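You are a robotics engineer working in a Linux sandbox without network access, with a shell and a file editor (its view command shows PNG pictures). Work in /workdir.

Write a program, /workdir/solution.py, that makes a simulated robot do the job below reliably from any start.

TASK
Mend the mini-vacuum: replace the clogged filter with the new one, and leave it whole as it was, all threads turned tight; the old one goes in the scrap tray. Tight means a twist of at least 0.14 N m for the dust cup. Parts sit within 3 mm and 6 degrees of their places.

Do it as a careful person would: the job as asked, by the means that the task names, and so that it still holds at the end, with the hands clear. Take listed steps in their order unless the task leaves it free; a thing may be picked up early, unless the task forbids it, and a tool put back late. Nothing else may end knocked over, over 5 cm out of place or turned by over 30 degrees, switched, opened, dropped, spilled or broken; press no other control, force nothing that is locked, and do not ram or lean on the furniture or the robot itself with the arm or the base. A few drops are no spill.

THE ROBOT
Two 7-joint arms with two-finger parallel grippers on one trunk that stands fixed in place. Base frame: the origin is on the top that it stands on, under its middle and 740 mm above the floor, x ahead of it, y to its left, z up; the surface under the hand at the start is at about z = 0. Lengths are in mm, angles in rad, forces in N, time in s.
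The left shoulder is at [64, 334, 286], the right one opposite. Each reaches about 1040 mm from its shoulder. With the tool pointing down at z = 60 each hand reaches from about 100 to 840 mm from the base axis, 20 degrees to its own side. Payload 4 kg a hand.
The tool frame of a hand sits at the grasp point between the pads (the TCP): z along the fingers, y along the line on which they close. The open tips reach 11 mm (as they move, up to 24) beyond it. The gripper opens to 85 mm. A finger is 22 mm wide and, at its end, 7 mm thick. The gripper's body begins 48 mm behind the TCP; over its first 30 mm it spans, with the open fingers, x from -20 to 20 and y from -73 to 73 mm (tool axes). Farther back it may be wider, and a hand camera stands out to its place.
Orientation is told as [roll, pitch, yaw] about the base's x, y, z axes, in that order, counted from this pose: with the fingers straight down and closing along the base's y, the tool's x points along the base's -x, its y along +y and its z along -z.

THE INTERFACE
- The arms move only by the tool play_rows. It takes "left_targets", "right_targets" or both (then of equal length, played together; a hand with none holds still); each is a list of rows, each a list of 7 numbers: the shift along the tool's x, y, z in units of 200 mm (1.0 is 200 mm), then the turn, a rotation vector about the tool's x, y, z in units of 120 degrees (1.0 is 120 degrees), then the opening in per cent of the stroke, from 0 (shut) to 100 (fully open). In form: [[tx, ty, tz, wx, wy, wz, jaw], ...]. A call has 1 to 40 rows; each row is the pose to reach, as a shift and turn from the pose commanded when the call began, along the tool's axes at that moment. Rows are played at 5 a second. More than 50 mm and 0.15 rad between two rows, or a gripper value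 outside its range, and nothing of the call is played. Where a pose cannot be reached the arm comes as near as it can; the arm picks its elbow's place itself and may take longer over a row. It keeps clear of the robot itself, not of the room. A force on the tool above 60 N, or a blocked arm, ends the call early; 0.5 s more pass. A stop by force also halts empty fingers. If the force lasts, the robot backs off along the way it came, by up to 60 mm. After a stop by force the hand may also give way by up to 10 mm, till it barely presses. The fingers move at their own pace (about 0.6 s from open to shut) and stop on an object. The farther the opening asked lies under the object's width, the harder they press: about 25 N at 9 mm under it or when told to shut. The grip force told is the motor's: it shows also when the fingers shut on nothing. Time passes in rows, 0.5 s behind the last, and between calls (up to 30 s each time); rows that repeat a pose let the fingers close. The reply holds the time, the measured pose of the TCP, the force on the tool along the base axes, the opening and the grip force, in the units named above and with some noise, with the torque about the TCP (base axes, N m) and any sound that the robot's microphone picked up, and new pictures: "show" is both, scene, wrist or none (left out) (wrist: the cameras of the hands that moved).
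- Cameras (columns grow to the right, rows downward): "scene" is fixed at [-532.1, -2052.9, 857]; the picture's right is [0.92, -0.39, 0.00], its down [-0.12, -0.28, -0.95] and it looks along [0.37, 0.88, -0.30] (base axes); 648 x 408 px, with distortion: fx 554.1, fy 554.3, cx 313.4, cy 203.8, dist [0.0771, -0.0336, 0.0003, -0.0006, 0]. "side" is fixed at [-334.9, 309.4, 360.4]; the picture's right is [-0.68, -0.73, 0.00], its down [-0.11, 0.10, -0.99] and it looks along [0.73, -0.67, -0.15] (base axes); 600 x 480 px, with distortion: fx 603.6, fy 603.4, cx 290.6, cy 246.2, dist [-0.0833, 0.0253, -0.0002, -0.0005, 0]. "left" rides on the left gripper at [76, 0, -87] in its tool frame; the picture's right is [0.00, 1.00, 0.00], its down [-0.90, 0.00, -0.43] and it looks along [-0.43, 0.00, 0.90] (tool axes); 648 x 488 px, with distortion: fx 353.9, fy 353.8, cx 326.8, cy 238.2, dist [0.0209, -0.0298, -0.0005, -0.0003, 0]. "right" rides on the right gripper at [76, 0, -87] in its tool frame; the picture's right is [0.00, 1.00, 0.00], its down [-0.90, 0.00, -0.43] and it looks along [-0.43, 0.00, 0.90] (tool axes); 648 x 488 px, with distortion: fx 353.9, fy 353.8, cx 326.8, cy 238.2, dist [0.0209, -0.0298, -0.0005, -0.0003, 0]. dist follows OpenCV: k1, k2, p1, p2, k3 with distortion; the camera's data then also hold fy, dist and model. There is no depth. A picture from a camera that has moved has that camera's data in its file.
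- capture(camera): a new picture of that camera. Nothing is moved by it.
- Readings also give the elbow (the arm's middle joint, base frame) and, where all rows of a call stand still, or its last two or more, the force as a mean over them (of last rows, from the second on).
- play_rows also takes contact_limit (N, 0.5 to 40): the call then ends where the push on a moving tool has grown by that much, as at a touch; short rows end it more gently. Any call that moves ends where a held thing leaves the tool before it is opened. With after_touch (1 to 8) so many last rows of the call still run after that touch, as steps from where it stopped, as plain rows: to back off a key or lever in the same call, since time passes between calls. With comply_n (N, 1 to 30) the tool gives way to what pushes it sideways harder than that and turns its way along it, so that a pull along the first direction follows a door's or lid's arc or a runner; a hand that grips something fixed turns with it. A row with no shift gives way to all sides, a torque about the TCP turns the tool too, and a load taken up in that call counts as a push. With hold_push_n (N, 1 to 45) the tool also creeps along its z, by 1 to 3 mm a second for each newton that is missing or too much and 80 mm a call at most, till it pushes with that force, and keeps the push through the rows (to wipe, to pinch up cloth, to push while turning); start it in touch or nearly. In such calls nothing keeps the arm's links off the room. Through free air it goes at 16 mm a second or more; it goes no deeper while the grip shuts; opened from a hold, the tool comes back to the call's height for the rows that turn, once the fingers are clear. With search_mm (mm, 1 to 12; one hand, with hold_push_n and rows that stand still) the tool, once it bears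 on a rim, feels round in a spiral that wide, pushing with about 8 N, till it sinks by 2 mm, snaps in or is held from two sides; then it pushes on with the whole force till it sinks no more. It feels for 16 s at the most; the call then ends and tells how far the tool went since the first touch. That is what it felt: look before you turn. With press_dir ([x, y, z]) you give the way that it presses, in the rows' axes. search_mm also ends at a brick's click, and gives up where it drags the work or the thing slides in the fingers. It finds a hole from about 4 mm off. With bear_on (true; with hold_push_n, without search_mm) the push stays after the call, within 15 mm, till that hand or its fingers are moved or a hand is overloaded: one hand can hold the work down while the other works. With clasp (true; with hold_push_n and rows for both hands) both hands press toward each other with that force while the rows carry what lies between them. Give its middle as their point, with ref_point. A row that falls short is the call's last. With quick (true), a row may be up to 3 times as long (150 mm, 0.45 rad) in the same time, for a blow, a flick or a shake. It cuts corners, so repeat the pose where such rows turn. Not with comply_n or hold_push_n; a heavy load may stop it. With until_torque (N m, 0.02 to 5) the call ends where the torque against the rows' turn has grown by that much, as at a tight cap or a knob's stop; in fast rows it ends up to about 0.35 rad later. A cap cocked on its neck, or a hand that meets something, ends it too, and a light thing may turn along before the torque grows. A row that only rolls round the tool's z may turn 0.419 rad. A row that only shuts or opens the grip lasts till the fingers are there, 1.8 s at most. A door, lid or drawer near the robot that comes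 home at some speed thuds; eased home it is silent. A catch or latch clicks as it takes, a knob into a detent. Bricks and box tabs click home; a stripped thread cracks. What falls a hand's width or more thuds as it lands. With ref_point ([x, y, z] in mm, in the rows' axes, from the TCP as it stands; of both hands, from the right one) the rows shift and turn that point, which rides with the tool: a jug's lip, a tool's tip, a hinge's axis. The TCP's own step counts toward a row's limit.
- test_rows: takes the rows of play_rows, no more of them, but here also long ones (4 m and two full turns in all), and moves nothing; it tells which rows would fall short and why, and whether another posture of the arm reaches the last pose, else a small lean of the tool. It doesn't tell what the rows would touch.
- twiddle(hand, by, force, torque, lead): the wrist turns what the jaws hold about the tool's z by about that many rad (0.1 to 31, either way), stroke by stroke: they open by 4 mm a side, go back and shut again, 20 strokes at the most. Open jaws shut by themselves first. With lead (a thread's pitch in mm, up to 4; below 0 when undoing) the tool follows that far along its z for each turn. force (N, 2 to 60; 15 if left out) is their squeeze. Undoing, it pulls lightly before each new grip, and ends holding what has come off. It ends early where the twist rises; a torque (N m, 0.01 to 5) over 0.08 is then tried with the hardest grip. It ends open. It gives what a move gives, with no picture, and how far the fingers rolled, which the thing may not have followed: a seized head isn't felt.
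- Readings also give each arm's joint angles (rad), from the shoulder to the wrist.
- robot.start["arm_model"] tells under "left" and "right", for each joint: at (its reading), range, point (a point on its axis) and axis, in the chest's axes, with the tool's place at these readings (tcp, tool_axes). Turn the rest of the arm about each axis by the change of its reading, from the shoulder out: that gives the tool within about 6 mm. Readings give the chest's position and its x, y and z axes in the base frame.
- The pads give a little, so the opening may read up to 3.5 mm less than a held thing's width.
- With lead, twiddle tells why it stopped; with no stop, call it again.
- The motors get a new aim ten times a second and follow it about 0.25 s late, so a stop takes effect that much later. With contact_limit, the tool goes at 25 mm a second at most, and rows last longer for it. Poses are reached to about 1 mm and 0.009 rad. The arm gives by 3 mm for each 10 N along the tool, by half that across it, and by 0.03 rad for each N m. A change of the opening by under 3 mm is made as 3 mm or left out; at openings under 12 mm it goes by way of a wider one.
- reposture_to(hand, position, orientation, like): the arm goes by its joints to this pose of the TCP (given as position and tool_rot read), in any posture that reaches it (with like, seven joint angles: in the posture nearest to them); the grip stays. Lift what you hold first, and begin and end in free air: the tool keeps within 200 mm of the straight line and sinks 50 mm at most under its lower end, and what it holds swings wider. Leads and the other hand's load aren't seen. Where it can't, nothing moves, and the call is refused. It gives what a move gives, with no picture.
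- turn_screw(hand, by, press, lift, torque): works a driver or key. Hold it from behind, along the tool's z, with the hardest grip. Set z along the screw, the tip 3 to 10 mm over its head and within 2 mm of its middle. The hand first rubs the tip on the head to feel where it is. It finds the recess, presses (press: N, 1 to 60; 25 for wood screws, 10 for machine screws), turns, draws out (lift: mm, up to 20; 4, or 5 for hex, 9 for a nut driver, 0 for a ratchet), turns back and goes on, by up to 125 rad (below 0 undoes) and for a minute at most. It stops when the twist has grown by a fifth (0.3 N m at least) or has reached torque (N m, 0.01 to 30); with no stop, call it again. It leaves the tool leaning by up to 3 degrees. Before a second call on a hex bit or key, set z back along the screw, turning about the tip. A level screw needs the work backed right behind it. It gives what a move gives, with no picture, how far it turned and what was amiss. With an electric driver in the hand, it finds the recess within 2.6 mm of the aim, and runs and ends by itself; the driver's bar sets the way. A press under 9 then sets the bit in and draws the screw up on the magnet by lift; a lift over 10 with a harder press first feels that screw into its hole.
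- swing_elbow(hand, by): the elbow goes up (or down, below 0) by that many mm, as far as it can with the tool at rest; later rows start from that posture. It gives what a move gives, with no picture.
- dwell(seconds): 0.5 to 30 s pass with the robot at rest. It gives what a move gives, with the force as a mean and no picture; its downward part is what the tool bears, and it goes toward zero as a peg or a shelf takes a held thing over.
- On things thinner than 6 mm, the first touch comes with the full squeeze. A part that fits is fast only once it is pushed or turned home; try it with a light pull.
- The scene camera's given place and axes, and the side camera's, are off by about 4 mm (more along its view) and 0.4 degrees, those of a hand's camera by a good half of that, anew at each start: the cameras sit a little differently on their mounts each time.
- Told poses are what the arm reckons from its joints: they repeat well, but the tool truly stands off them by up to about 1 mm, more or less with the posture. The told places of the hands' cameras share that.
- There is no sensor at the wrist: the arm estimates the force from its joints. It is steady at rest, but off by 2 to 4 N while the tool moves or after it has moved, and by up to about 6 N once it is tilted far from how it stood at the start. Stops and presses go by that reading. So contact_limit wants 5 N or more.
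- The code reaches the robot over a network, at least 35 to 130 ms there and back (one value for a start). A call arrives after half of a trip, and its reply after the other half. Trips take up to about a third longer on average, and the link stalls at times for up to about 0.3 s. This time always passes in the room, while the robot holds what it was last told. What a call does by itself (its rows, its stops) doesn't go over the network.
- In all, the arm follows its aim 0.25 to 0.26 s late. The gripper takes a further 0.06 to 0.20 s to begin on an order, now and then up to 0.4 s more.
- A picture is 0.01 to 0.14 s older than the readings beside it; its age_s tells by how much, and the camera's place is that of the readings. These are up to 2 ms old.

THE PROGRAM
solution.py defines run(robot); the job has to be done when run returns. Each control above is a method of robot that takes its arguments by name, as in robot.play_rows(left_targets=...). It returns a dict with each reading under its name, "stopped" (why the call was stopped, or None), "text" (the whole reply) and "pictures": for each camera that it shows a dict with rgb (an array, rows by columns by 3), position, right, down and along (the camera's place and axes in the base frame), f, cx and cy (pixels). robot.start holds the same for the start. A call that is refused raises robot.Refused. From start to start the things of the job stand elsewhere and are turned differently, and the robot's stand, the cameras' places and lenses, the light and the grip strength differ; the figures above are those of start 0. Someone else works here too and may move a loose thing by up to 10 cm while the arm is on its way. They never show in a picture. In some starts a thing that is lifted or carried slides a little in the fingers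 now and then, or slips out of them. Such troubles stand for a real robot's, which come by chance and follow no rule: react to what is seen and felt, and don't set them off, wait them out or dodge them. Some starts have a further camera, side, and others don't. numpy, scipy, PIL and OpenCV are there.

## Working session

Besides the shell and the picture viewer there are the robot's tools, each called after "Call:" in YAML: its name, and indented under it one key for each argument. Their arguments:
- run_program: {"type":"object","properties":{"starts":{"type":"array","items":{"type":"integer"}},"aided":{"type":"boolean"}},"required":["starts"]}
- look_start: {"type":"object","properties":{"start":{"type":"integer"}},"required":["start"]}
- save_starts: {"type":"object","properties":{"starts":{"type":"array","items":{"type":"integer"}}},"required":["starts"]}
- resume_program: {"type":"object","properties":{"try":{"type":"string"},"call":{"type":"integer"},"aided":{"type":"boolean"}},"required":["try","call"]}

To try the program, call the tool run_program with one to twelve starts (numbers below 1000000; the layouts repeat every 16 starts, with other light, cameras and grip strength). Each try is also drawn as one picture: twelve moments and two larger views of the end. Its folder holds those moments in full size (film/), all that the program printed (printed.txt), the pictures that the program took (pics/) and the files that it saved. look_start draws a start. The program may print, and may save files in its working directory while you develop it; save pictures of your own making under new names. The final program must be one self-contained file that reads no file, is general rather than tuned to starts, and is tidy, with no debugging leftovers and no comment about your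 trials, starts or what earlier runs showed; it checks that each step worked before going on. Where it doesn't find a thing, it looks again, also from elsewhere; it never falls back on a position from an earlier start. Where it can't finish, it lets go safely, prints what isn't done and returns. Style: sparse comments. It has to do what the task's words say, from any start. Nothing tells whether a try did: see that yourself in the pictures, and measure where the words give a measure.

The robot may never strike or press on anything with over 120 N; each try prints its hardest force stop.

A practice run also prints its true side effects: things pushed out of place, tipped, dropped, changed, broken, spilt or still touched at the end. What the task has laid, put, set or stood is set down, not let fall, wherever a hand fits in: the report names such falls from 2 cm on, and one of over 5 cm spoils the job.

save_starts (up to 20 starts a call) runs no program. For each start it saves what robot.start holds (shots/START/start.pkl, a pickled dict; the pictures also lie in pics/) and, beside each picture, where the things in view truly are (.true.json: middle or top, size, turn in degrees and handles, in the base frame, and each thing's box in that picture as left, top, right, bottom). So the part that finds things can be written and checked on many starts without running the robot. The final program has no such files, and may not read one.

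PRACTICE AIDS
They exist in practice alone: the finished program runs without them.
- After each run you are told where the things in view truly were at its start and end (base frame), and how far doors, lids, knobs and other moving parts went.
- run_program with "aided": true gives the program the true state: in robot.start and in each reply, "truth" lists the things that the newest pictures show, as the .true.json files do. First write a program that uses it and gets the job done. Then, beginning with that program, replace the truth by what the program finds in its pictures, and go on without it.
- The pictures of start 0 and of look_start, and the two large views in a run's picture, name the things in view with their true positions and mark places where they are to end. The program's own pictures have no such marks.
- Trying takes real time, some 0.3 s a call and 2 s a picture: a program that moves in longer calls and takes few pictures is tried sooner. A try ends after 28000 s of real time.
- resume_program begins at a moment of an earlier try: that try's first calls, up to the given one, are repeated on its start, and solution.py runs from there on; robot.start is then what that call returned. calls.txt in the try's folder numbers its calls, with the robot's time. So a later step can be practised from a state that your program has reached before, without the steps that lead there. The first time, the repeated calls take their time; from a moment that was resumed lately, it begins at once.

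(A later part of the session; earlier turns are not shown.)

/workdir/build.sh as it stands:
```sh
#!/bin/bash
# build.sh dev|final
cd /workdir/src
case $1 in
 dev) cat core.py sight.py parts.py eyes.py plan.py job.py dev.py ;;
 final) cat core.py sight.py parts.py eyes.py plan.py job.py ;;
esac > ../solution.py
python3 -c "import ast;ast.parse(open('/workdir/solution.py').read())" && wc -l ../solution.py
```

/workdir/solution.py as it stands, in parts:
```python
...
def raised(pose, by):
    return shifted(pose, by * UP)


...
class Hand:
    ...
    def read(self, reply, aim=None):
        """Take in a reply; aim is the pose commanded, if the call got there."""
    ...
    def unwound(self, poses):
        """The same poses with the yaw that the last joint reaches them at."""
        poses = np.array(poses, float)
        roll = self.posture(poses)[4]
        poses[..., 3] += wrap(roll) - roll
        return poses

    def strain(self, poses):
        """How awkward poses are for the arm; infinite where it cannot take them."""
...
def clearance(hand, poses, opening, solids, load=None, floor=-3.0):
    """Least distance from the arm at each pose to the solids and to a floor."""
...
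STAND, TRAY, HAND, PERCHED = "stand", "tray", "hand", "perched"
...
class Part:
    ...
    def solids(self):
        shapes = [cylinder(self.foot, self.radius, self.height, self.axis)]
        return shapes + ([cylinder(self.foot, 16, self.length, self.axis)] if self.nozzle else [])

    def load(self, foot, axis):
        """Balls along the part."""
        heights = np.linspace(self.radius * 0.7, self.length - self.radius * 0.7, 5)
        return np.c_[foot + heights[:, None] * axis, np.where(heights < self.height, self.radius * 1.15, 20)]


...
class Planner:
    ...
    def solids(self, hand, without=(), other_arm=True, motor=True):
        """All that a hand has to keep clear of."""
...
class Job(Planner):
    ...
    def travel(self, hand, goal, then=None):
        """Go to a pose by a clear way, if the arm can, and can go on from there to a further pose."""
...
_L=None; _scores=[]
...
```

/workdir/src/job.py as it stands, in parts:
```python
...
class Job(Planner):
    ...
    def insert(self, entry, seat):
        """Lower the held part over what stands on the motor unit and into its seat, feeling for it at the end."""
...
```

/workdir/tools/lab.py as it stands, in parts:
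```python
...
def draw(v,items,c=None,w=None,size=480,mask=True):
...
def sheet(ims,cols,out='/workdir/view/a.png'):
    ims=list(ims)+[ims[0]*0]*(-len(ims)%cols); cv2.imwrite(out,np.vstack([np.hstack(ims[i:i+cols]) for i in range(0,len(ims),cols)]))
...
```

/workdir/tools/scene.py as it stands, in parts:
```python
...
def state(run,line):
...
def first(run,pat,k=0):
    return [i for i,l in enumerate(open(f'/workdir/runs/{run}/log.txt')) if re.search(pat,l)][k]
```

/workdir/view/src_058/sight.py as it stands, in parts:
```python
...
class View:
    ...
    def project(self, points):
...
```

```bash
cd /workdir; cat src/dev.py; for s in 634 645 648; do echo == $s; grep -n -B7 -A1 "Trying again" runs/059_start$s/log.txt | cut -c1-190 | head -12; grep -n "   find " runs/059_start$s/log.txt | cut -c1-150| head; done
```

```text
# ---------------- dev shim
import json as _json, time as _time, traceback as _tb, sys as _sys, os as _os
DROPS=False
_f1=lambda v:' '.join(f'{x:.1f}' for x in v); _f2=lambda v:' '.join(f'{x:.2f}' for x in v)
class _Log:
    def __init__(s, robot):
        s._r=robot; s.start=robot.start; s.Refused=robot.Refused; s.n=0; s.shots={}; s.was={}; s.t=0; s.job=None; s.drop=None; s.takes=0
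    def __getattr__(s, name):
        f=getattr(s._r,name)
        def g(**kw):
            who=[]; fr=_sys._getframe(1)
            while fr is not None and len(who)<12:
                if fr.f_code.co_name not in('play','move','call','g','w','run','shot','look','<listcomp>','<lambda>','can_follow','<module>','_run') and fr.f_code.co_filename==_sys._getframe(0).f_code.co_filename: who.append(fr.f_code.co_name)
                fr=fr.f_back
            who='<'.join(who[:2])
            if s.drop and name=='play_rows' and 'right_targets' in kw and s.job.held and s.job.held.name.startswith(s.drop[0][0]) and s.takes>=s.drop[0][1] and who.startswith(s.drop[0][2]):
                rows=kw['right_targets']; k=max(1,int(len(rows)*s.drop[0][3])); s.drop.pop(0); print('INJECTED drop at row',k,'of',len(rows),who)
                f(right_targets=[r[:6]+[r[6] if i<k-1 else 100] for i,r in enumerate(rows[:k+1])]); s.n+=2
                r=f(right_targets=[[0,0,0,0,0,0,rows[0][6]]]*2); r['stopped']='the held thing left the tool'
            else:
                try: r=f(**kw)
                except s.Refused as e:
                    print(f'REFUSED {name} {who}: {e}'); raise
                s.n+=1
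            if name=='capture':
                s.shots[s.n]={'who':who,'truth':r.get('truth'),'cam':kw['camera'],'reply':s.last,'error':list(s.job.eyes.error)}
                ch=[]
                for t in r.get('truth') or []:
                    if 'centre' not in t: continue
                    o=s.was.get(t['name']); s.was[t['name']]=t
                    if o is not None and (np.abs(np.subtract(o['centre'],t['centre'])).max()>1.5 or abs(o.get('tilt',0)-t.get('tilt',0))>1) and 'cloth' not in t['name'] and ('nozzle' not in t['name'] or t.get('tilt',0)>3):
                        ch.append(f"{t['name']} {[int(x) for x in t['centre']]} y{t['yaw']:.0f} t{t.get('tilt')}")
                print(f'{s.n} PIC#{len(s.shots)-1} {who}', '; '.join(ch))
            elif name=='test_rows':
                if 'fall short' in r['text']: print(f"{s.n} test {who}: {r['text'][:200]}")
            else:
                h=kw.get('hand') or ('left' if 'left_targets' in kw else 'right'); s.t=r['t']
                s.last={k:v for k,v in r.items() if k.startswith(('left_','right_'))}
                if name=='twiddle': print('   keys',[k for k in r if not k.startswith(('left_','right_'))])
                extra=[x for x in r['text'].split('\n') if not x.startswith(('left_','right_','chest','t:')) and 'joints allow' not in x]
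                print(f"{s.n} t{r['t']:.0f} {h[0].upper()} {'' if name=='play_rows' else name} {who} p[{_f1(r[h+'_position'])}] r[{_f2(r[h+'_tool_rot'])}] F[{_f1(r[h+'_ft_force'])}] o{r[h+'_opening']} ff{r[h+'_finger_force']} q7 {r[h+'_joint angles'][6]:.1f}", *[x.replace('the force on the tool changed by as much as was asked','TOUCH').split('; the commanded pose')[0] for x in extra])
            return r
        return g
_L=None; _scores=[]
def _spy(owner,name,after):
    f=owner[name] if isinstance(owner,dict) else getattr(owner,name)
    def w(*a,**k):
        n=len(_scores); r=None
        try: r=f(*a,**k); return r
        finally:
            try: after(a,r,_scores[n:])
            except Exception as e: print('   spy',name,repr(e))
    owner.__setitem__(name,w) if isinstance(owner,dict) else setattr(owner,name,w)
def _err(p):
    t=_L.was.get(p.name)
    if p.foot is None: return 'none'
    o=f'{p.place} at[{_f1(p.foot)}]'+(f' ax[{_f2(p.axis)}]' if p.axis[2]<.9999 else '')
    if t is None: return o
    return o+f" err[{_f1(p.foot+p.axis*(50 if p.nozzle else p.height/2)-t['centre'])}] t{t['tilt']}"
_spy(globals(),'fit',lambda a,r,s:_scores.append(r[2]))
_spy(globals(),'search',lambda a,r,s:print('   search',len(a[2]),f'{r[2]:.2f}',r[0] is not None and _f1(r[0])+' | '+_f2(r[1])))
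_spy(Eyes,'calibrate',lambda a,r,s:print(f'   calib {r:.2f}',_f1(a[0].error*[1,1,1,57.3,57.3,57.3]),_f1(a[2].foot)))
_spy(Job,'locate',lambda a,r,s:print('   locate',a[1].name,_f2(s),_err(a[1])))
_spy(Job,'find',lambda a,r,s:print('   find',a[1].name,r,_err(a[1])))
_spy(Job,'watch_held',lambda a,r,s:print('   held',a[0].held and a[0].held.name,_f2(s),f'in[{_f1(a[0].in_hand[0])}] slant{slant(a[0].in_hand)/DEG:.1f}',a[0].held and _err(a[0].held)))
_spy(Job,'sight_seat',lambda a,r,s:print('   seat',_f2(s),r and _f1(r[1]),r and _f1(r[0]-r[1])))
for _n in('insert','slip_over'): _spy(Job,_n,lambda a,r,s:print('   insert',a[0].held and a[0].held.name,r,'off',a[0].held and _f1(a[0].right.pose[:3]+a[0].right.rotation@a[0].in_hand[0]-np.r_[a[-1],a[0].held.seat])))
_spy(Job,'lower',lambda a,r,s:print('   lower',r,'off',_f1(a[0].right.pose[:3]-a[1][:3])))
_spy(Job,'twist',lambda a,r,s:print(f'   twist {a[1]/DEG:.0f} -> {r/DEG:.0f}'))
_spy(Job,'grasp',lambda a,r,s:setattr(_L,'takes',_L.takes+1))
def _mend(s,f=Job.mend):
    try: f(s)
    except Exception: _tb.print_exc(file=_sys.stdout); raise
Job.mend=_mend
_spy(Job,'__init__',lambda a,r,s:setattr(_L,'job',a[0]))
_run=run
def run(robot):
    global _L
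    _L=L=_Log(robot); t0=_time.time(); c0=_time.process_time(); out=_sys.stdout; _sys.stdout=open('log.txt','w',1); err=''
    if DROPS:
        dice=np.random.default_rng(); L.drop=DROPS(dice); print('   plan',L.drop)
    try: _run(L)
    except Exception as e:
        _tb.print_exc(file=_sys.stdout); err=repr(e)[:150]
    _json.dump(L.shots,open('shots.json','w')); _json.dump([x.tolist() for x in L.job.eyes.mount],open('mount.json','w'))
    _sys.stdout.close(); _sys.stdout=out
    said=[x.strip().replace('Trying again: ','')[:70] for x in open('log.txt') if x.startswith(('Try','Stop','Done','INJ'))]
    print(f'calls {L.n} sim {L.t:.0f} real {_time.time()-t0:.0f} cpu {_time.process_time()-c0:.0f}',err,' | '.join(x[:5] if x[:4]=='Done' else x for x in [x for x in said[:-5] if x[:3]=='INJ']+said[-5:]))
== 634
148-   locate new filter 0.84 stand at[329.5 -300.5 110.0]
149-133 t256 R  travel<go_above p[466.0 -316.2 122.1] r[0.00 -0.01 2.62] F[-0.4 -0.7 2.4] o53.3 ff0.1 q7 -0.5
150-134 PIC#32 approach<grasp 
151-   locate foam sleeve 1.23 table at[466.6 -316.3 0.0]
152-135 t259 R  approach<grasp p[466.0 -316.5 78.8] r[0.00 -0.01 2.62] F[0.4 -0.3 2.0] o53.3 ff0.0 q7 -0.4
153-136 PIC#33 approach<grasp 
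154-   locate foam sleeve 0.06 None at[466.6 -316.3 0.0]
155:Trying again: the foam sleeve is not where it was.
156-137 t260 R  grip<recover p[466.3 -316.5 79.2] r[0.00 -0.00 2.62] F[0.4 -0.2 2.1] o53.3 ff0.2 q7 -0.4
24:   find new filter True table at[331.2 -404.5 0.0]
175:   find foam sleeve True table at[417.0 -356.7 0.0]
== 645
178-154 t273 R  grip<let_go p[278.4 -200.9 156.8] r[-0.00 0.02 -2.62] F[0.6 -0.3 0.2] o53.6 ff0.0 q7 -0.1
179-155 t275 R  rise<let_go p[278.5 -200.5 241.5] r[-0.00 0.02 -2.62] F[-0.4 0.2 -1.9] o53.6 ff0.0 q7 0.0
180-156 PIC#37 fit_on<advance 
181-   locate foam sleeve 0.67 stand at[279.9 -200.2 118.0]
182-158 t278 R  travel<go_above p[402.5 -117.9 126.7] r[-0.00 0.00 -1.99] F[-1.3 -1.6 0.4] o61.6 ff0.1 q7 0.3
183-159 PIC#38 approach<grasp 
184-   locate mesh shroud 0.07 None at[402.6 -118.1 0.0]
185:Trying again: the mesh shroud is not where it was.
186-160 t279 R  grip<recover p[402.6 -118.0 127.2] r[0.00 0.00 -1.99] F[-1.3 -0.7 0.2] o61.6 ff0.0 q7 0.3
24:   find new filter True table at[165.2 -236.7 0.0]
203:   find mesh shroud True table at[331.8 -94.8 0.0]
== 648
178-   locate foam sleeve 0.91 stand at[231.0 -199.0 118.0]
179-154 t265 R  travel<go_above p[338.1 -103.9 127.1] r[-0.00 0.00 -1.68] F[-0.9 1.3 0.8] o61.6 ff0.0 q7 0.7
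180-155 PIC#38 approach<grasp 
181-   locate mesh shroud 0.84 table at[338.6 -103.4 0.0]
182-156 t267 R  approach<grasp p[339.2 -103.5 84.2] r[0.00 0.00 -1.68] F[-1.2 0.2 0.1] o61.6 ff0.0 q7 0.7
183-157 PIC#39 approach<grasp 
184-   locate mesh shroud 0.07 None at[338.6 -103.4 0.0]
185:Trying again: the mesh shroud is not where it was.
186-158 t268 R  grip<recover p[339.2 -103.6 84.5] r[0.00 0.00 -1.68] F[-1.3 0.1 0.1] o61.6 ff0.0 q7 0.7
22:   find new filter True table at[334.8 -217.8 0.0]
204:   find mesh shroud True table at[281.7 -99.5 0.0]
```

```bash
cd /workdir; grep -h "^DROPS" runs/0[3-5]*_start*/solution.py | sort | uniq -c | cut -c1-330 | head; grep -H "slipped out" runs/04[4-9]*/log.txt runs/05*/log.txt | grep Trying | grep -v -F -f <(grep -l INJECTED runs/0[45]*/log.txt) | sed 's/runs.//; s/.log.txt:Trying again: the//; s/slipped.*//' | tr '\n' ';' | head -c 2500
```

```text
    163 DROPS=False
045_start204 foam sleeve ;045_start246 foam sleeve ;045_start246 foam sleeve ;045_start246 foam sleeve ;045_start246 foam sleeve ;045_start252 foam sleeve ;045_start252 foam sleeve ;045_start252 foam sleeve ;045_start253 foam sleeve ;045_start263 foam sleeve ;045_start263 foam sleeve ;045_start266 foam sleeve ;045_start266 foam sleeve ;045_start267 foam sleeve ;046_start403 mesh shroud ;047_start420 dust cup ;050_start519 mesh shroud ;053_start543 foam sleeve ;053_start546 dust cup ;054_start557 dust cup ;055_start608 dust cup ;056_start611 foam sleeve ;056_start614 dust cup ;056_start617 mesh shroud ;057_start615 foam sleeve ;057_start629 foam sleeve ;057_start631 dust cup ;058_start634 foam sleeve ;058_start634 mesh shroud ;058_start636 foam sleeve ;058_start637 dust cup ;059_start649 foam sleeve ;
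```

```bash
cd /workdir; cat > src/inject.py <<'E'
_dice=np.random.default_rng()
_over={'part':_dice.choice(['dust','dust','dust','mesh','foam','new'])}
def _lift(s,f=Job.lift):
    f(s)
    if _over and s.old.place==TRAY and s.held.name.startswith(_over['part']):
        name=_over.pop('part'); r=s.right
        for k in range(30):
            pose=r.aim.copy(); off=_dice.uniform(-55,55,2); pose[:2]=s.tray[:2]+off; pose[2]=s.held.grip+_dice.uniform(85,130)
            if k: pose[3]=_dice.uniform(0,6.28)
            pose=r.unwound(pose)
            if np.isfinite(r.strain(pose)) and clearance(r,pose[None],60,s.solids(r),s.held.load(*s.in_hand))[0]>8 and s.travel(r,pose):
                print('INJ over tray',name,off.round()); _L.drop=[(name,0,'',1.)]
                s.travel(r,raised(pose,8)); break
Job.lift=_lift
E
./build.sh dev; cat src/inject.py >> solution.py; python3 -c "import ast;ast.parse(open('solution.py').read())"
```

```text
1865 ../solution.py
```

Call:
run_program:
  starts: [0,1,2,3,4,5,7,8,9,11,13,14]
  aided: true

```text
start 0: the program ran to its end; ended at 412 s after 206 calls; force stops 0; side effects: none; picture: runs/060_start0/film.png
truly, at the start (base frame, mm): vacuum motor unit middle [230.0, -200.0, 69.0], turned -90.0 degrees; new filter middle [144.0, -363.0, 30.0], turned -21.0 degrees; dust cup middle [230.0, -200.0, 168.0], turned -90.0 degrees; crevice nozzle middle [230.0, -200.0, 227.0], turned -90.0 degrees; scrap top [274.0, -344.0, 4.0], turned -104.0 degrees; light switch rocker middle [685.0, -650.0, 453.0], turned to 7.0 degrees (shut -7.0, open 7.0); mophead leaflet middle [339.0, -660.0, 133.0], turned -90.0 degrees; green spray head middle [385.0, 9.0, 56.0], turned -90.0 degrees; blue spray head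 middle [310.0, 9.0, 56.0], turned -90.0 degrees; scrap tray middle [274.0, -344.0, 15.0], turned -104.0 degrees; yellow spray head middle [235.0, 9.0, 56.0], turned -90.0 degrees; vacuum leaflet middle [563.0, -239.0, 133.0], turned -90.0 degrees; peg board middle [310.0, 5.0, 26.0], turned -90.0 degrees; swivel post middle [120.0, -450.0, 28.0], turned 0.0 degrees
truly, at the end (base frame, mm): vacuum motor unit middle [230.0, -200.0, 69.0], turned -90.0 degrees; new filter middle [230.0, -200.0, 140.0], turned 32.0 degrees; foam sleeve middle [243.0, -350.0, 21.0], turned -13.0 degrees; mesh shroud middle [352.0, -118.0, 30.0], turned -54.0 degrees; dust cup middle [366.0, -243.0, 50.0], turned -63.0 degrees; crevice nozzle middle [366.0, -243.0, 109.0], turned -63.0 degrees; clogged filter middle [276.0, -343.0, 34.0], turned -132.0 degrees; scrap top [274.0, -344.0, 4.0], turned -104.0 degrees; sprayer leaflet middle [569.0, 250.0, 133.0], turned -90.0 degrees; scrap tray middle [274.0, -344.0, 15.0], turned -104.0 degrees; swivel post middle [120.0, -450.0, 28.0], turned 0.0 degrees; cloth gripper middle [40.0, -450.0, 8.0], turned -90.0 degrees; green spray head middle [385.0, 9.0, 56.0], turned -90.0 degrees
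truly, parts that move: light switch rocker turns from -7 (shut) to 7 (open) degrees: 7 at the start, 7 to 7 on the way, 7 at the end
calls 206 sim 412 real 1001 cpu 140  INJ over tray foam [-35. -38.] | INJECTED drop at row 1 of 1 travel<_lift | the hand cannot get at the foam sleeve. | the hand cannot get at the foam sleeve. | the hand cannot get at the foam sleeve. | the hand cannot get at the foam sleeve. | Stopped, because the hand cannot get at the foam sleeve.

start 1: the program ran to its end; ended at 781 s after 332 calls; force stops 0; side effects: none; picture: runs/060_start1/film.png
truly, at the start (base frame, mm): vacuum motor unit middle [280.0, -200.0, 69.0], turned -90.0 degrees; new filter middle [310.0, -81.0, 30.0], turned -118.0 degrees; dust cup middle [280.0, -200.0, 168.0], turned -90.0 degrees; crevice nozzle middle [280.0, -200.0, 227.0], turned -90.0 degrees; scrap top [249.0, -329.0, 4.0], turned -89.0 degrees; green spray head middle [435.0, 9.0, 56.0], turned -90.0 degrees; blue spray head middle [360.0, 9.0, 56.0], turned -90.0 degrees; vacuum leaflet middle [605.0, -192.0, 133.0], turned -90.0 degrees; yellow spray head middle [285.0, 9.0, 56.0], turned -90.0 degrees; mophead leaflet middle [389.0, -660.0, 133.0], turned -90.0 degrees; peg board middle [360.0, 5.0, 26.0], turned -90.0 degrees; light switch rocker middle [735.0, -650.0, 453.0], turned to 7.0 degrees (shut -7.0, open 7.0); dosing cup middle [205.0, -5.0, 28.0], turned -90.0 degrees; green screw collar middle [205.0, 70.0, 18.0], turned -90.0 degrees; swivel post middle [170.0, -450.0, 28.0], turned 0.0 degrees; sprayer leaflet middle [619.0, 250.0, 133.0], turned -90.0 degrees
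truly, at the end (base frame, mm): vacuum motor unit middle [280.0, -200.0, 69.0], turned -91.0 degrees; new filter middle [280.0, -200.0, 140.0], turned -179.0 degrees; mesh shroud middle [281.0, -199.0, 148.0], turned -91.0 degrees; dust cup middle [406.0, -457.0, 31.0], turned 22.0 degrees; crevice nozzle middle [428.0, -511.0, 31.0], turned 22.0 degrees; clogged filter middle [251.0, -327.0, 34.0], turned -123.0 degrees; scrap top [249.0, -329.0, 4.0], turned -89.0 degrees; sprayer leaflet middle [619.0, 250.0, 133.0], turned -90.0 degrees; scrap tray middle [249.0, -329.0, 15.0], turned -89.0 degrees; yellow spray head middle [285.0, 9.0, 56.0], turned -90.0 degrees; dosing cup middle [205.0, -5.0, 28.0], turned -90.0 degrees; green spray head middle [435.0, 9.0, 56.0], turned -90.0 degrees; swivel post middle [170.0, -450.0, 28.0], turned 0.0 degrees; blue spray head middle [360.0, 9.0, 56.0], turned -90.0 degrees; cloth gripper middle [90.0, -450.0, 8.0], turned -90.0 degrees
truly, parts that move: light switch rocker turns from -7 (shut) to 7 (open) degrees: 7 at the start, 7 to 7 on the way, 7 at the end
calls 332 sim 780 real 1432 cpu 317  the foam sleeve is not where it was. | the dust cup is not where it was. | the dust cup is not where it was. | the dust cup is not where it was. | Stopped, because the dust cup is not to be seen.

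start 2: the program ran to its end; ended at 613 s after 301 calls; force stops 0; side effects: none; picture: runs/060_start2/film.png
truly, at the start (base frame, mm): vacuum motor unit middle [230.0, -200.0, 69.0], turned -90.0 degrees; new filter middle [188.0, -133.0, 30.0], turned 31.0 degrees; dust cup middle [230.0, -200.0, 168.0], turned -90.0 degrees; crevice nozzle middle [230.0, -200.0, 227.0], turned -90.0 degrees; scrap top [229.0, -348.0, 4.0], turned -94.0 degrees; mophead leaflet middle [339.0, -660.0, 133.0], turned -90.0 degrees; green spray head middle [385.0, 9.0, 56.0], turned -90.0 degrees; blue spray head middle [310.0, 9.0, 56.0], turned -90.0 degrees; light switch rocker middle [685.0, -650.0, 453.0], turned to 7.0 degrees (shut -7.0, open 7.0); yellow spray head middle [235.0, 9.0, 56.0], turned -90.0 degrees; vacuum leaflet middle [560.0, -231.0, 133.0], turned -90.0 degrees; peg board middle [310.0, 5.0, 26.0], turned -90.0 degrees; scrap tray middle [229.0, -348.0, 15.0], turned -94.0 degrees; swivel post middle [120.0, -450.0, 28.0], turned 0.0 degrees
truly, at the end (base frame, mm): vacuum motor unit middle [230.0, -201.0, 69.0], turned -91.0 degrees; new filter middle [231.0, -201.0, 140.0], turned -30.0 degrees; dust cup middle [230.0, -201.0, 168.0], turned -15.0 degrees; crevice nozzle middle [230.0, -201.0, 227.0], turned -15.0 degrees; clogged filter middle [228.0, -347.0, 34.0], turned -155.0 degrees; scrap top [229.0, -348.0, 4.0], turned -94.0 degrees; sprayer leaflet middle [569.0, 250.0, 133.0], turned -90.0 degrees; scrap tray middle [229.0, -348.0, 15.0], turned -94.0 degrees; swivel post middle [120.0, -450.0, 28.0], turned 0.0 degrees; yellow spray head middle [235.0, 9.0, 56.0], turned -90.0 degrees; blue spray head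 middle [310.0, 9.0, 56.0], turned -90.0 degrees; green spray head middle [385.0, 9.0, 56.0], turned -90.0 degrees
truly, parts that move: light switch rocker turns from -7 (shut) to 7 (open) degrees: 7 at the start, 7 to 7 on the way, 7 at the end
calls 301 sim 613 real 1256 cpu 107  INJ over tray dust [31. 54.] | INJECTED drop at row 1 of 1 travel<_lift | the dust cup slipped out of the fingers. | the dust cup slipped out of the fingers. | Done:

start 3: the program ran to its end; ended at 519 s after 254 calls; force stops 0; side effects: none; picture: runs/060_start3/film.png
truly, at the start (base frame, mm): vacuum motor unit middle [230.0, -200.0, 69.0], turned -90.0 degrees; new filter middle [155.0, -143.0, 30.0], turned 159.0 degrees; dust cup middle [230.0, -200.0, 168.0], turned -90.0 degrees; crevice nozzle middle [230.0, -200.0, 227.0], turned -90.0 degrees; scrap top [279.0, -344.0, 4.0], turned -59.0 degrees; light switch rocker middle [685.0, -650.0, 453.0], turned to 7.0 degrees (shut -7.0, open 7.0); green spray head middle [385.0, 9.0, 56.0], turned -90.0 degrees; blue spray head middle [310.0, 9.0, 56.0], turned -90.0 degrees; mophead leaflet middle [339.0, -660.0, 133.0], turned -90.0 degrees; yellow spray head middle [235.0, 9.0, 56.0], turned -90.0 degrees; peg board middle [310.0, 5.0, 26.0], turned -90.0 degrees; vacuum leaflet middle [556.0, -226.0, 133.0], turned -92.0 degrees
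truly, at the end (base frame, mm): vacuum motor unit middle [229.0, -200.0, 69.0], turned -91.0 degrees; new filter middle [229.0, -199.0, 140.0], turned 82.0 degrees; mesh shroud middle [229.0, -199.0, 148.0], turned -84.0 degrees; dust cup middle [293.0, -329.0, 37.0], turned -143.0 degrees; crevice nozzle middle [325.0, -377.0, 43.0], turned -143.0 degrees; clogged filter middle [272.0, -379.0, 17.0], turned -158.0 degrees; scrap top [280.0, -345.0, 4.0], turned -59.0 degrees; sprayer leaflet middle [569.0, 250.0, 133.0], turned -90.0 degrees; scrap tray middle [280.0, -345.0, 15.0], turned -59.0 degrees; swivel post middle [120.0, -450.0, 28.0], turned 0.0 degrees; cloth gripper middle [40.0, -450.0, 8.0], turned -90.0 degrees; green spray head middle [385.0, 9.0, 56.0], turned -90.0 degrees
truly, parts that move: light switch rocker turns from -7 (shut) to 7 (open) degrees: 7 at the start, 7 to 7 on the way, 7 at the end
calls 254 sim 519 real 1246 cpu 195  INJ over tray dust [-27.  46.] | INJECTED drop at row 1 of 1 travel<_lift | the hand cannot get at the dust cup. | the hand cannot get at the dust cup. | the hand cannot get at the dust cup. | the hand cannot get at the dust cup. | Stopped, because the hand cannot get at the dust cup.

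start 4: the program ran to its end; ended at 464 s after 235 calls; force stops 0; side effects: none; picture: runs/060_start4/film.png
truly, at the start (base frame, mm): vacuum motor unit middle [280.0, -200.0, 69.0], turned -90.0 degrees; new filter middle [184.0, -147.0, 30.0], turned 19.0 degrees; dust cup middle [280.0, -200.0, 168.0], turned -90.0 degrees; crevice nozzle middle [280.0, -200.0, 227.0], turned -90.0 degrees; scrap top [229.0, -332.0, 4.0], turned -114.0 degrees; mophead leaflet middle [389.0, -660.0, 133.0], turned -90.0 degrees; light switch rocker middle [735.0, -650.0, 453.0], turned to 7.0 degrees (shut -7.0, open 7.0); blue spray head middle [360.0, 9.0, 56.0], turned -90.0 degrees; green spray head middle [435.0, 9.0, 56.0], turned -90.0 degrees; yellow spray head middle [285.0, 9.0, 56.0], turned -90.0 degrees; peg board middle [360.0, 5.0, 26.0], turned -90.0 degrees; vacuum leaflet middle [585.0, -197.0, 133.0], turned -93.0 degrees
truly, at the end (base frame, mm): vacuum motor unit middle [279.0, -200.0, 69.0], turned -91.0 degrees; new filter middle [279.0, -199.0, 140.0], turned -47.0 degrees; foam sleeve middle [278.0, -199.0, 140.0], turned -92.0 degrees; mesh shroud middle [205.0, -357.0, 25.0], turned 66.0 degrees; dust cup middle [402.0, -327.0, 50.0], turned 15.0 degrees; crevice nozzle middle [402.0, -327.0, 109.0], turned 15.0 degrees; clogged filter middle [229.0, -299.0, 17.0], turned 32.0 degrees; scrap top [229.0, -332.0, 4.0], turned -114.0 degrees; scrap tray middle [229.0, -332.0, 15.0], turned -114.0 degrees; sprayer leaflet middle [619.0, 250.0, 133.0], turned -90.0 degrees; swivel post middle [170.0, -450.0, 28.0], turned 0.0 degrees; cloth gripper middle [90.0, -450.0, 8.0], turned -90.0 degrees; green spray head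 middle [435.0, 9.0, 56.0], turned -90.0 degrees; cloth gripper middle [15.0, -450.0, 8.0], turned -90.0 degrees; blue spray head middle [360.0, 9.0, 56.0], turned -90.0 degrees
truly, parts that move: light switch rocker turns from -7 (shut) to 7 (open) degrees: 7 at the start, 7 to 7 on the way, 7 at the end
calls 235 sim 464 real 1168 cpu 173  INJ over tray mesh [ 27. -26.] | INJECTED drop at row 1 of 1 travel<_lift | the hand cannot get at the mesh shroud. | the hand cannot get at the mesh shroud. | the hand cannot get at the mesh shroud. | the hand cannot get at the mesh shroud. | Stopped, because the hand cannot get at the mesh shroud.

start 5: the program ran to its end; ended at 564 s after 300 calls; force stops 0; side effects: none; picture: runs/060_start5/film.png
truly, at the start (base frame, mm): vacuum motor unit middle [280.0, -200.0, 69.0], turned -90.0 degrees; new filter middle [165.0, -236.0, 30.0], turned -57.0 degrees; dust cup middle [280.0, -200.0, 168.0], turned -90.0 degrees; crevice nozzle middle [280.0, -200.0, 227.0], turned -90.0 degrees; scrap top [377.0, -364.0, 4.0], turned -87.0 degrees; green spray head middle [435.0, 9.0, 56.0], turned -90.0 degrees; mophead leaflet middle [389.0, -660.0, 133.0], turned -90.0 degrees; blue spray head middle [360.0, 9.0, 56.0], turned -90.0 degrees; yellow spray head middle [285.0, 9.0, 56.0], turned -90.0 degrees; peg board middle [360.0, 5.0, 26.0], turned -90.0 degrees; vacuum leaflet middle [599.0, -290.0, 133.0], turned -90.0 degrees; scrap tray middle [377.0, -364.0, 15.0], turned -87.0 degrees; swivel post middle [170.0, -450.0, 28.0], turned 0.0 degrees
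truly, at the end (base frame, mm): vacuum motor unit middle [281.0, -200.0, 69.0], turned -87.0 degrees; new filter middle [280.0, -201.0, 140.0], turned -119.0 degrees; dust cup middle [281.0, -200.0, 168.0], turned -89.0 degrees; crevice nozzle middle [281.0, -200.0, 227.0], turned -89.0 degrees; clogged filter middle [384.0, -359.0, 34.0], turned -86.0 degrees; scrap top [377.0, -364.0, 4.0], turned -87.0 degrees; yellow spray head middle [285.0, 9.0, 56.0], turned -90.0 degrees; sprayer leaflet middle [619.0, 250.0, 133.0], turned -90.0 degrees; dosing cup middle [205.0, -5.0, 28.0], turned -90.0 degrees; blue spray head middle [360.0, 9.0, 56.0], turned -90.0 degrees; green spray head middle [435.0, 9.0, 56.0], turned -90.0 degrees; green screw collar middle [205.0, 70.0, 18.0], turned -90.0 degrees; peg board middle [360.0, 5.0, 26.0], turned -90.0 degrees
calls 300 sim 564 real 1188 cpu 89  INJ over tray mesh [-15. -11.] | INJECTED drop at row 1 of 1 travel<_lift | the mesh shroud slipped out of the fingers. | Done:

start 7: the program ran to its end; ended at 613 s after 323 calls; force stops 0; side effects: none; picture: runs/060_start7/film.png
truly, at the start (base frame, mm): vacuum motor unit middle [280.0, -300.0, 69.0], turned -90.0 degrees; new filter middle [140.0, -341.0, 30.0], turned -48.0 degrees; dust cup middle [280.0, -300.0, 168.0], turned -90.0 degrees; crevice nozzle middle [280.0, -300.0, 227.0], turned -90.0 degrees; scrap top [269.0, -428.0, 4.0], turned 15.0 degrees; scrap tray middle [269.0, -428.0, 15.0], turned 15.0 degrees; blue spray head middle [360.0, -91.0, 56.0], turned -90.0 degrees; green spray head middle [435.0, -91.0, 56.0], turned -90.0 degrees; yellow spray head middle [285.0, -91.0, 56.0], turned -90.0 degrees; vacuum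 leaflet middle [610.0, -313.0, 133.0], turned -90.0 degrees; swivel post middle [170.0, -550.0, 28.0], turned 0.0 degrees; mophead leaflet middle [389.0, -760.0, 133.0], turned -90.0 degrees; peg board middle [360.0, -95.0, 26.0], turned -90.0 degrees; dosing cup middle [205.0, -105.0, 28.0], turned -90.0 degrees; cloth gripper middle [90.0, -550.0, 8.0], turned -90.0 degrees; green screw collar middle [205.0, -30.0, 18.0], turned -90.0 degrees
truly, at the end (base frame, mm): vacuum motor unit middle [280.0, -299.0, 69.0], turned -91.0 degrees; new filter middle [279.0, -299.0, 140.0], turned -26.0 degrees; dust cup middle [280.0, -299.0, 168.0], turned -92.0 degrees; crevice nozzle middle [280.0, -299.0, 227.0], turned -92.0 degrees; clogged filter middle [240.0, -406.0, 17.0], turned -85.0 degrees; scrap top [269.0, -429.0, 4.0], turned 14.0 degrees; yellow spray head middle [285.0, -91.0, 56.0], turned -90.0 degrees; sprayer leaflet middle [619.0, 150.0, 133.0], turned -90.0 degrees; blue spray head middle [360.0, -91.0, 56.0], turned -90.0 degrees; dosing cup middle [205.0, -105.0, 28.0], turned -90.0 degrees; green spray head middle [435.0, -91.0, 56.0], turned -90.0 degrees; scrap tray middle [269.0, -429.0, 15.0], turned 14.0 degrees; green screw collar middle [205.0, -30.0, 18.0], turned -90.0 degrees; peg board middle [360.0, -95.0, 26.0], turned -90.0 degrees; yellow bottle middle [450.0, 360.0, 61.0], turned -90.0 degrees
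calls 319 sim 613 real 1323 cpu 123  the foam sleeve is not where it was. | INJ over tray mesh [49. -6.] | INJECTED drop at row 1 of 1 travel<_lift | the mesh shroud slipped out of the fingers. | Done:

start 8: the program ran to its end; ended at 510 s after 256 calls; force stops 0; side effects: none; picture: runs/060_start8/film.png
truly, at the start (base frame, mm): vacuum motor unit middle [230.0, -200.0, 69.0], turned -90.0 degrees; new filter middle [335.0, -217.0, 30.0], turned 131.0 degrees; dust cup middle [230.0, -200.0, 168.0], turned -90.0 degrees; crevice nozzle middle [230.0, -200.0, 227.0], turned -90.0 degrees; scrap top [249.0, -347.0, 4.0], turned -158.0 degrees; green spray head middle [385.0, 9.0, 56.0], turned -90.0 degrees; blue spray head middle [310.0, 9.0, 56.0], turned -90.0 degrees; mophead leaflet middle [339.0, -660.0, 133.0], turned -90.0 degrees; light switch rocker middle [685.0, -650.0, 453.0], turned to 7.0 degrees (shut -7.0, open 7.0); vacuum leaflet middle [561.0, -213.0, 133.0], turned -90.0 degrees; yellow spray head middle [235.0, 9.0, 56.0], turned -90.0 degrees; peg board middle [310.0, 5.0, 26.0], turned -90.0 degrees; sprayer leaflet middle [569.0, 250.0, 133.0], turned -90.0 degrees; scrap tray middle [249.0, -347.0, 15.0], turned -158.0 degrees
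truly, at the end (base frame, mm): vacuum motor unit middle [230.0, -200.0, 69.0], turned -90.0 degrees; new filter middle [230.0, -199.0, 140.0], turned 156.0 degrees; mesh shroud middle [230.0, -199.0, 148.0], turned -83.0 degrees; dust cup middle [167.0, -237.0, 28.0], turned 42.0 degrees; crevice nozzle middle [207.0, -280.0, 28.0], turned 42.0 degrees; clogged filter middle [226.0, -384.0, 28.0], turned -38.0 degrees; scrap top [249.0, -349.0, 4.0], turned -158.0 degrees; sprayer leaflet middle [569.0, 250.0, 133.0], turned -90.0 degrees; scrap tray middle [249.0, -349.0, 15.0], turned -158.0 degrees; cloth gripper middle [40.0, -450.0, 8.0], turned -90.0 degrees; yellow spray head middle [235.0, 9.0, 56.0], turned -90.0 degrees; green spray head middle [385.0, 9.0, 56.0], turned -90.0 degrees; blue spray head middle [310.0, 9.0, 56.0], turned -90.0 degrees; dosing cup middle [155.0, -5.0, 28.0], turned -90.0 degrees
truly, parts that move: light switch rocker turns from -7 (shut) to 7 (open) degrees: 7 at the start, 7 to 7 on the way, 7 at the end
calls 256 sim 510 real 1305 cpu 203  INJ over tray dust [ 8. 25.] | INJECTED drop at row 1 of 1 travel<_lift | the hand cannot get at the dust cup. | the hand cannot get at the dust cup. | the hand cannot get at the dust cup. | the hand cannot get at the dust cup. | Stopped, because the hand cannot get at the dust cup.

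start 9: the program ran to its end; ended at 516 s after 271 calls; force stops 0; side effects: none; picture: runs/060_start9/film.png
truly, at the start (base frame, mm): vacuum motor unit middle [230.0, -200.0, 69.0], turned -90.0 degrees; new filter middle [309.0, -181.0, 30.0], turned -3.0 degrees; dust cup middle [230.0, -200.0, 168.0], turned -90.0 degrees; crevice nozzle middle [230.0, -200.0, 227.0], turned -90.0 degrees; scrap top [278.0, -350.0, 4.0], turned -124.0 degrees; light switch rocker middle [685.0, -650.0, 453.0], turned to 7.0 degrees (shut -7.0, open 7.0); mophead leaflet middle [339.0, -660.0, 133.0], turned -90.0 degrees; green spray head middle [385.0, 9.0, 56.0], turned -90.0 degrees; blue spray head middle [310.0, 9.0, 56.0], turned -90.0 degrees; yellow spray head middle [235.0, 9.0, 56.0], turned -90.0 degrees; scrap tray middle [278.0, -350.0, 15.0], turned -124.0 degrees; vacuum leaflet middle [546.0, -221.0, 133.0], turned -91.0 degrees; peg board middle [310.0, 5.0, 26.0], turned -90.0 degrees
truly, at the end (base frame, mm): vacuum motor unit middle [229.0, -199.0, 69.0], turned -86.0 degrees; new filter middle [229.0, -199.0, 140.0], turned -16.0 degrees; dust cup middle [229.0, -199.0, 168.0], turned -51.0 degrees; crevice nozzle middle [229.0, -199.0, 227.0], turned -51.0 degrees; clogged filter middle [303.0, -367.0, 30.0], turned -129.0 degrees; scrap top [280.0, -352.0, 4.0], turned -125.0 degrees; sprayer leaflet middle [569.0, 250.0, 133.0], turned -90.0 degrees; scrap tray middle [280.0, -352.0, 15.0], turned -125.0 degrees; swivel post middle [120.0, -450.0, 28.0], turned 0.0 degrees; cloth gripper middle [40.0, -450.0, 8.0], turned -90.0 degrees; green spray head middle [385.0, 9.0, 56.0], turned -90.0 degrees
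truly, parts that move: light switch rocker turns from -7 (shut) to 7 (open) degrees: 7 at the start, 7 to 7 on the way, 7 at the end
calls 271 sim 516 real 1227 cpu 112  INJ over tray dust [-37.  29.] | INJECTED drop at row 1 of 1 travel<_lift | the dust cup slipped out of the fingers. | the clogged filter is not where it was. | Done:

start 11: the program ran to its end; ended at 521 s after 257 calls; force stops 0; side effects: mh grip0 was pushed out of place; picture: runs/060_start11/film.png
truly, at the start (base frame, mm): vacuum motor unit middle [330.0, -250.0, 69.0], turned -90.0 degrees; new filter middle [172.0, -246.0, 30.0], turned 139.0 degrees; dust cup middle [330.0, -250.0, 168.0], turned -90.0 degrees; crevice nozzle middle [330.0, -250.0, 227.0], turned -90.0 degrees; scrap top [283.0, -381.0, 4.0], turned -100.0 degrees; mophead leaflet middle [439.0, -710.0, 133.0], turned -90.0 degrees; blue spray head middle [410.0, -41.0, 56.0], turned -90.0 degrees; yellow spray head middle [335.0, -41.0, 56.0], turned -90.0 degrees; scrap tray middle [283.0, -381.0, 15.0], turned -100.0 degrees; swivel post middle [220.0, -500.0, 28.0], turned 0.0 degrees; green spray head middle [485.0, -41.0, 56.0], turned -90.0 degrees; vacuum leaflet middle [641.0, -251.0, 133.0], turned -93.0 degrees; dosing cup middle [255.0, -55.0, 28.0], turned -90.0 degrees; peg board middle [410.0, -45.0, 26.0], turned -90.0 degrees; cloth gripper middle [140.0, -500.0, 8.0], turned -90.0 degrees; light switch rocker middle [785.0, -700.0, 453.0], turned to 7.0 degrees (shut -7.0, open 7.0)
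truly, at the end (base frame, mm): vacuum motor unit middle [330.0, -250.0, 69.0], turned -90.0 degrees; new filter middle [330.0, -250.0, 140.0], turned 116.0 degrees; mesh shroud middle [331.0, -250.0, 148.0], turned -72.0 degrees; dust cup middle [181.0, -485.0, 28.0], turned -42.0 degrees; crevice nozzle middle [142.0, -529.0, 28.0], turned -42.0 degrees; clogged filter middle [285.0, -381.0, 34.0], turned -120.0 degrees; scrap top [283.0, -381.0, 4.0], turned -100.0 degrees; sprayer leaflet middle [669.0, 200.0, 133.0], turned -90.0 degrees; scrap tray middle [283.0, -381.0, 15.0], turned -100.0 degrees; dosing cup middle [255.0, -55.0, 28.0], turned -90.0 degrees; yellow spray head middle [335.0, -41.0, 56.0], turned -90.0 degrees; green spray head middle [485.0, -41.0, 56.0], turned -90.0 degrees; yellow bottle middle [500.0, 410.0, 61.0], turned -90.0 degrees; cloth gripper middle [57.0, -502.0, 8.0], turned -105.0 degrees; swivel post middle [223.0, -506.0, 28.0], turned 8.0 degrees; cloth gripper middle [101.0, -511.0, 8.0], turned 177.0 degrees
truly, parts that move: light switch rocker turns from -7 (shut) to 7 (open) degrees: 7 at the start, 7 to 7 on the way, 7 at the end
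calls 257 sim 520 real 1214 cpu 170  INJ over tray dust [-51. -50.] | INJECTED drop at row 1 of 1 travel<_lift | the dust cup slipped out of the fingers. | Stopped, because the dust cup is not to be seen.

start 13: the program ran to its end; ended at 593 s after 297 calls; force stops 0; side effects: none; picture: runs/060_start13/film.png
truly, at the start (base frame, mm): vacuum motor unit middle [280.0, -250.0, 69.0], turned -90.0 degrees; new filter middle [340.0, -195.0, 30.0], turned -22.0 degrees; dust cup middle [280.0, -250.0, 168.0], turned -90.0 degrees; crevice nozzle middle [280.0, -250.0, 227.0], turned -90.0 degrees; scrap top [411.0, -343.0, 4.0], turned -88.0 degrees; green spray head middle [435.0, -41.0, 56.0], turned -90.0 degrees; blue spray head middle [360.0, -41.0, 56.0], turned -90.0 degrees; yellow spray head middle [285.0, -41.0, 56.0], turned -90.0 degrees; peg board middle [360.0, -45.0, 26.0], turned -90.0 degrees; vacuum leaflet middle [597.0, -267.0, 133.0], turned -89.0 degrees; mophead leaflet middle [389.0, -710.0, 133.0], turned -90.0 degrees; light switch rocker middle [735.0, -700.0, 453.0], turned to 7.0 degrees (shut -7.0, open 7.0); sprayer leaflet middle [619.0, 200.0, 133.0], turned -90.0 degrees; dosing cup middle [205.0, -55.0, 28.0], turned -90.0 degrees; scrap tray middle [411.0, -343.0, 15.0], turned -88.0 degrees
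truly, at the end (base frame, mm): vacuum motor unit middle [281.0, -250.0, 69.0], turned -88.0 degrees; new filter middle [281.0, -251.0, 140.0], turned -9.0 degrees; dust cup middle [281.0, -250.0, 168.0], turned 108.0 degrees; crevice nozzle middle [281.0, -250.0, 227.0], turned 108.0 degrees; clogged filter middle [414.0, -343.0, 34.0], turned -126.0 degrees; scrap top [415.0, -343.0, 4.0], turned -85.0 degrees; yellow spray head middle [285.0, -41.0, 56.0], turned -90.0 degrees; sprayer leaflet middle [619.0, 200.0, 133.0], turned -90.0 degrees; blue spray head middle [360.0, -41.0, 56.0], turned -90.0 degrees; dosing cup middle [205.0, -55.0, 28.0], turned -90.0 degrees; green spray head middle [435.0, -41.0, 56.0], turned -90.0 degrees; green screw collar middle [205.0, 20.0, 18.0], turned -90.0 degrees; peg board middle [360.0, -45.0, 26.0], turned -90.0 degrees; scrap tray middle [415.0, -343.0, 15.0], turned -85.0 degrees
truly, parts that move: light switch rocker turns from -7 (shut) to 7 (open) degrees: 7 at the start, 7 to 7 on the way, 7 at the end
calls 297 sim 593 real 1229 cpu 81  INJ over tray dust [ -6. -54.] | INJECTED drop at row 1 of 1 travel<_lift | the dust cup slipped out of the fingers. | Done:

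start 14: the program ran to its end; ended at 464 s after 233 calls; force stops 0; side effects: none; picture: runs/060_start14/film.png
truly, at the start (base frame, mm): vacuum motor unit middle [230.0, -200.0, 69.0], turned -90.0 degrees; new filter middle [102.0, -176.0, 30.0], turned -139.0 degrees; dust cup middle [230.0, -200.0, 168.0], turned -90.0 degrees; crevice nozzle middle [230.0, -200.0, 227.0], turned -90.0 degrees; scrap top [254.0, -326.0, 4.0], turned 166.0 degrees; green spray head middle [385.0, 9.0, 56.0], turned -90.0 degrees; blue spray head middle [310.0, 9.0, 56.0], turned -90.0 degrees; yellow spray head middle [235.0, 9.0, 56.0], turned -90.0 degrees; mophead leaflet middle [339.0, -660.0, 133.0], turned -90.0 degrees; light switch rocker middle [685.0, -650.0, 453.0], turned to 7.0 degrees (shut -7.0, open 7.0); vacuum leaflet middle [558.0, -307.0, 133.0], turned -93.0 degrees; scrap tray middle [254.0, -326.0, 15.0], turned 166.0 degrees; peg board middle [310.0, 5.0, 26.0], turned -90.0 degrees
truly, at the end (base frame, mm): vacuum motor unit middle [230.0, -200.0, 69.0], turned -90.0 degrees; new filter middle [229.0, -200.0, 140.0], turned 180.0 degrees; foam sleeve middle [229.0, -199.0, 140.0], turned -70.0 degrees; mesh shroud middle [237.0, -347.0, 32.0], turned -107.0 degrees; dust cup middle [374.0, -347.0, 50.0], turned 27.0 degrees; crevice nozzle middle [374.0, -347.0, 109.0], turned 27.0 degrees; clogged filter middle [288.0, -319.0, 17.0], turned -47.0 degrees; scrap top [254.0, -326.0, 4.0], turned 166.0 degrees; sprayer leaflet middle [569.0, 250.0, 133.0], turned -90.0 degrees; yellow spray head middle [235.0, 9.0, 56.0], turned -90.0 degrees; scrap tray middle [254.0, -326.0, 15.0], turned 166.0 degrees; blue spray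 head middle [310.0, 9.0, 56.0], turned -90.0 degrees; dosing cup middle [155.0, -5.0, 28.0], turned -90.0 degrees; swivel post middle [120.0, -450.0, 28.0], turned 0.0 degrees; green spray head middle [385.0, 9.0, 56.0], turned -90.0 degrees
truly, parts that move: light switch rocker turns from -7 (shut) to 7 (open) degrees: 7 at the start, 7 to 7 on the way, 7 at the end
calls 233 sim 464 real 1150 cpu 172  INJ over tray mesh [-20. -29.] | INJECTED drop at row 1 of 1 travel<_lift | the hand cannot get at the mesh shroud. | the hand cannot get at the mesh shroud. | the hand cannot get at the mesh shroud. | the hand cannot get at the mesh shroud. | Stopped, because the hand cannot get at the mesh shroud.
```

```bash
cd /workdir; ./build.sh dev; cat > /tmp/v60.py <<'E'
import sys; sys.path.insert(0,'/workdir/tools')
from scene import *
ims=[]
for s,name in ((0,'sleeve'),(3,'cup'),(4,'shroud'),(14,'shroud'),(8,'cup'),(1,'cup')):
    run=f'060_start{s}'
    J,S,V,pic=state(run,first(run,'cannot get at' if s!=1 else 'dust cup is not where'))
    p=getattr(J,name); print(s,name,p.place,p.foot,p.axis,'| old',J.old.place,J.old.foot,J.old.axis,'| tray',J.tray,'stand',J.stand)
    ov=[i for i in range(pic+1) if S[i]['who'].startswith('overview')][-4:]
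    ov.sort(key=lambda i:np.linalg.norm(V(i).project(p.middle)-[324,170]))
    ims+=[draw(V(i),[(p.look,p.foot,p.axis)],p.middle,110,size=400,mask=False) for i in ov[:2]]
sheet(ims,4)
E
python3 /tmp/v60.py 2>&1 | cut -c1-230 | head
```

```text
1865 ../solution.py
0 sleeve tray [ 238.1 -372.3   21.5] [0.24 0.97 0.  ] | old tray [ 276.1 -342.9    4. ] [0. 0. 1.] | tray [ 274.   -344.     -1.82] stand [ 230.1 -200.1]
3 cup tray [ 265.4 -285.4   31.5] [ 0.54 -0.83  0.1 ] | old tray [ 262.5 -359.1   26.5] [ 0.4  -0.87 -0.28] | tray [ 280.   -345.     -1.03] stand [ 229.8 -200.1]
4 shroud tray [ 231.2 -369.7   25.5] [-0.91  0.41  0.  ] | old tray [ 206.3 -265.4   14.6] [ 0.54 -0.84  0.11] | tray [ 229.   -332.     -1.99] stand [ 280.3 -200.1]
14 shroud tray [ 262.3 -356.4   42.5] [-0.91  0.33 -0.25] | old tray [ 313.3 -292.2   17. ] [-0.7  -0.71  0.  ] | tray [ 254.  -326.     2.9] stand [ 229.3 -199.8]
8 cup table [ 134.1 -198.9   28. ] [ 0.67 -0.75  0.  ] | old tray [ 234.7 -359.    12.6] [-0.29 -0.81  0.51] | tray [ 249.   -349.     -2.76] stand [ 230. -200.]
1 cup None [ 581.1 -346.5   10.3] [-0.57  0.3   0.76] | old tray [ 251.  -326.6    4. ] [0. 0. 1.] | tray [ 249.   -329.     -1.55] stand [ 280.1 -199.2]
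```

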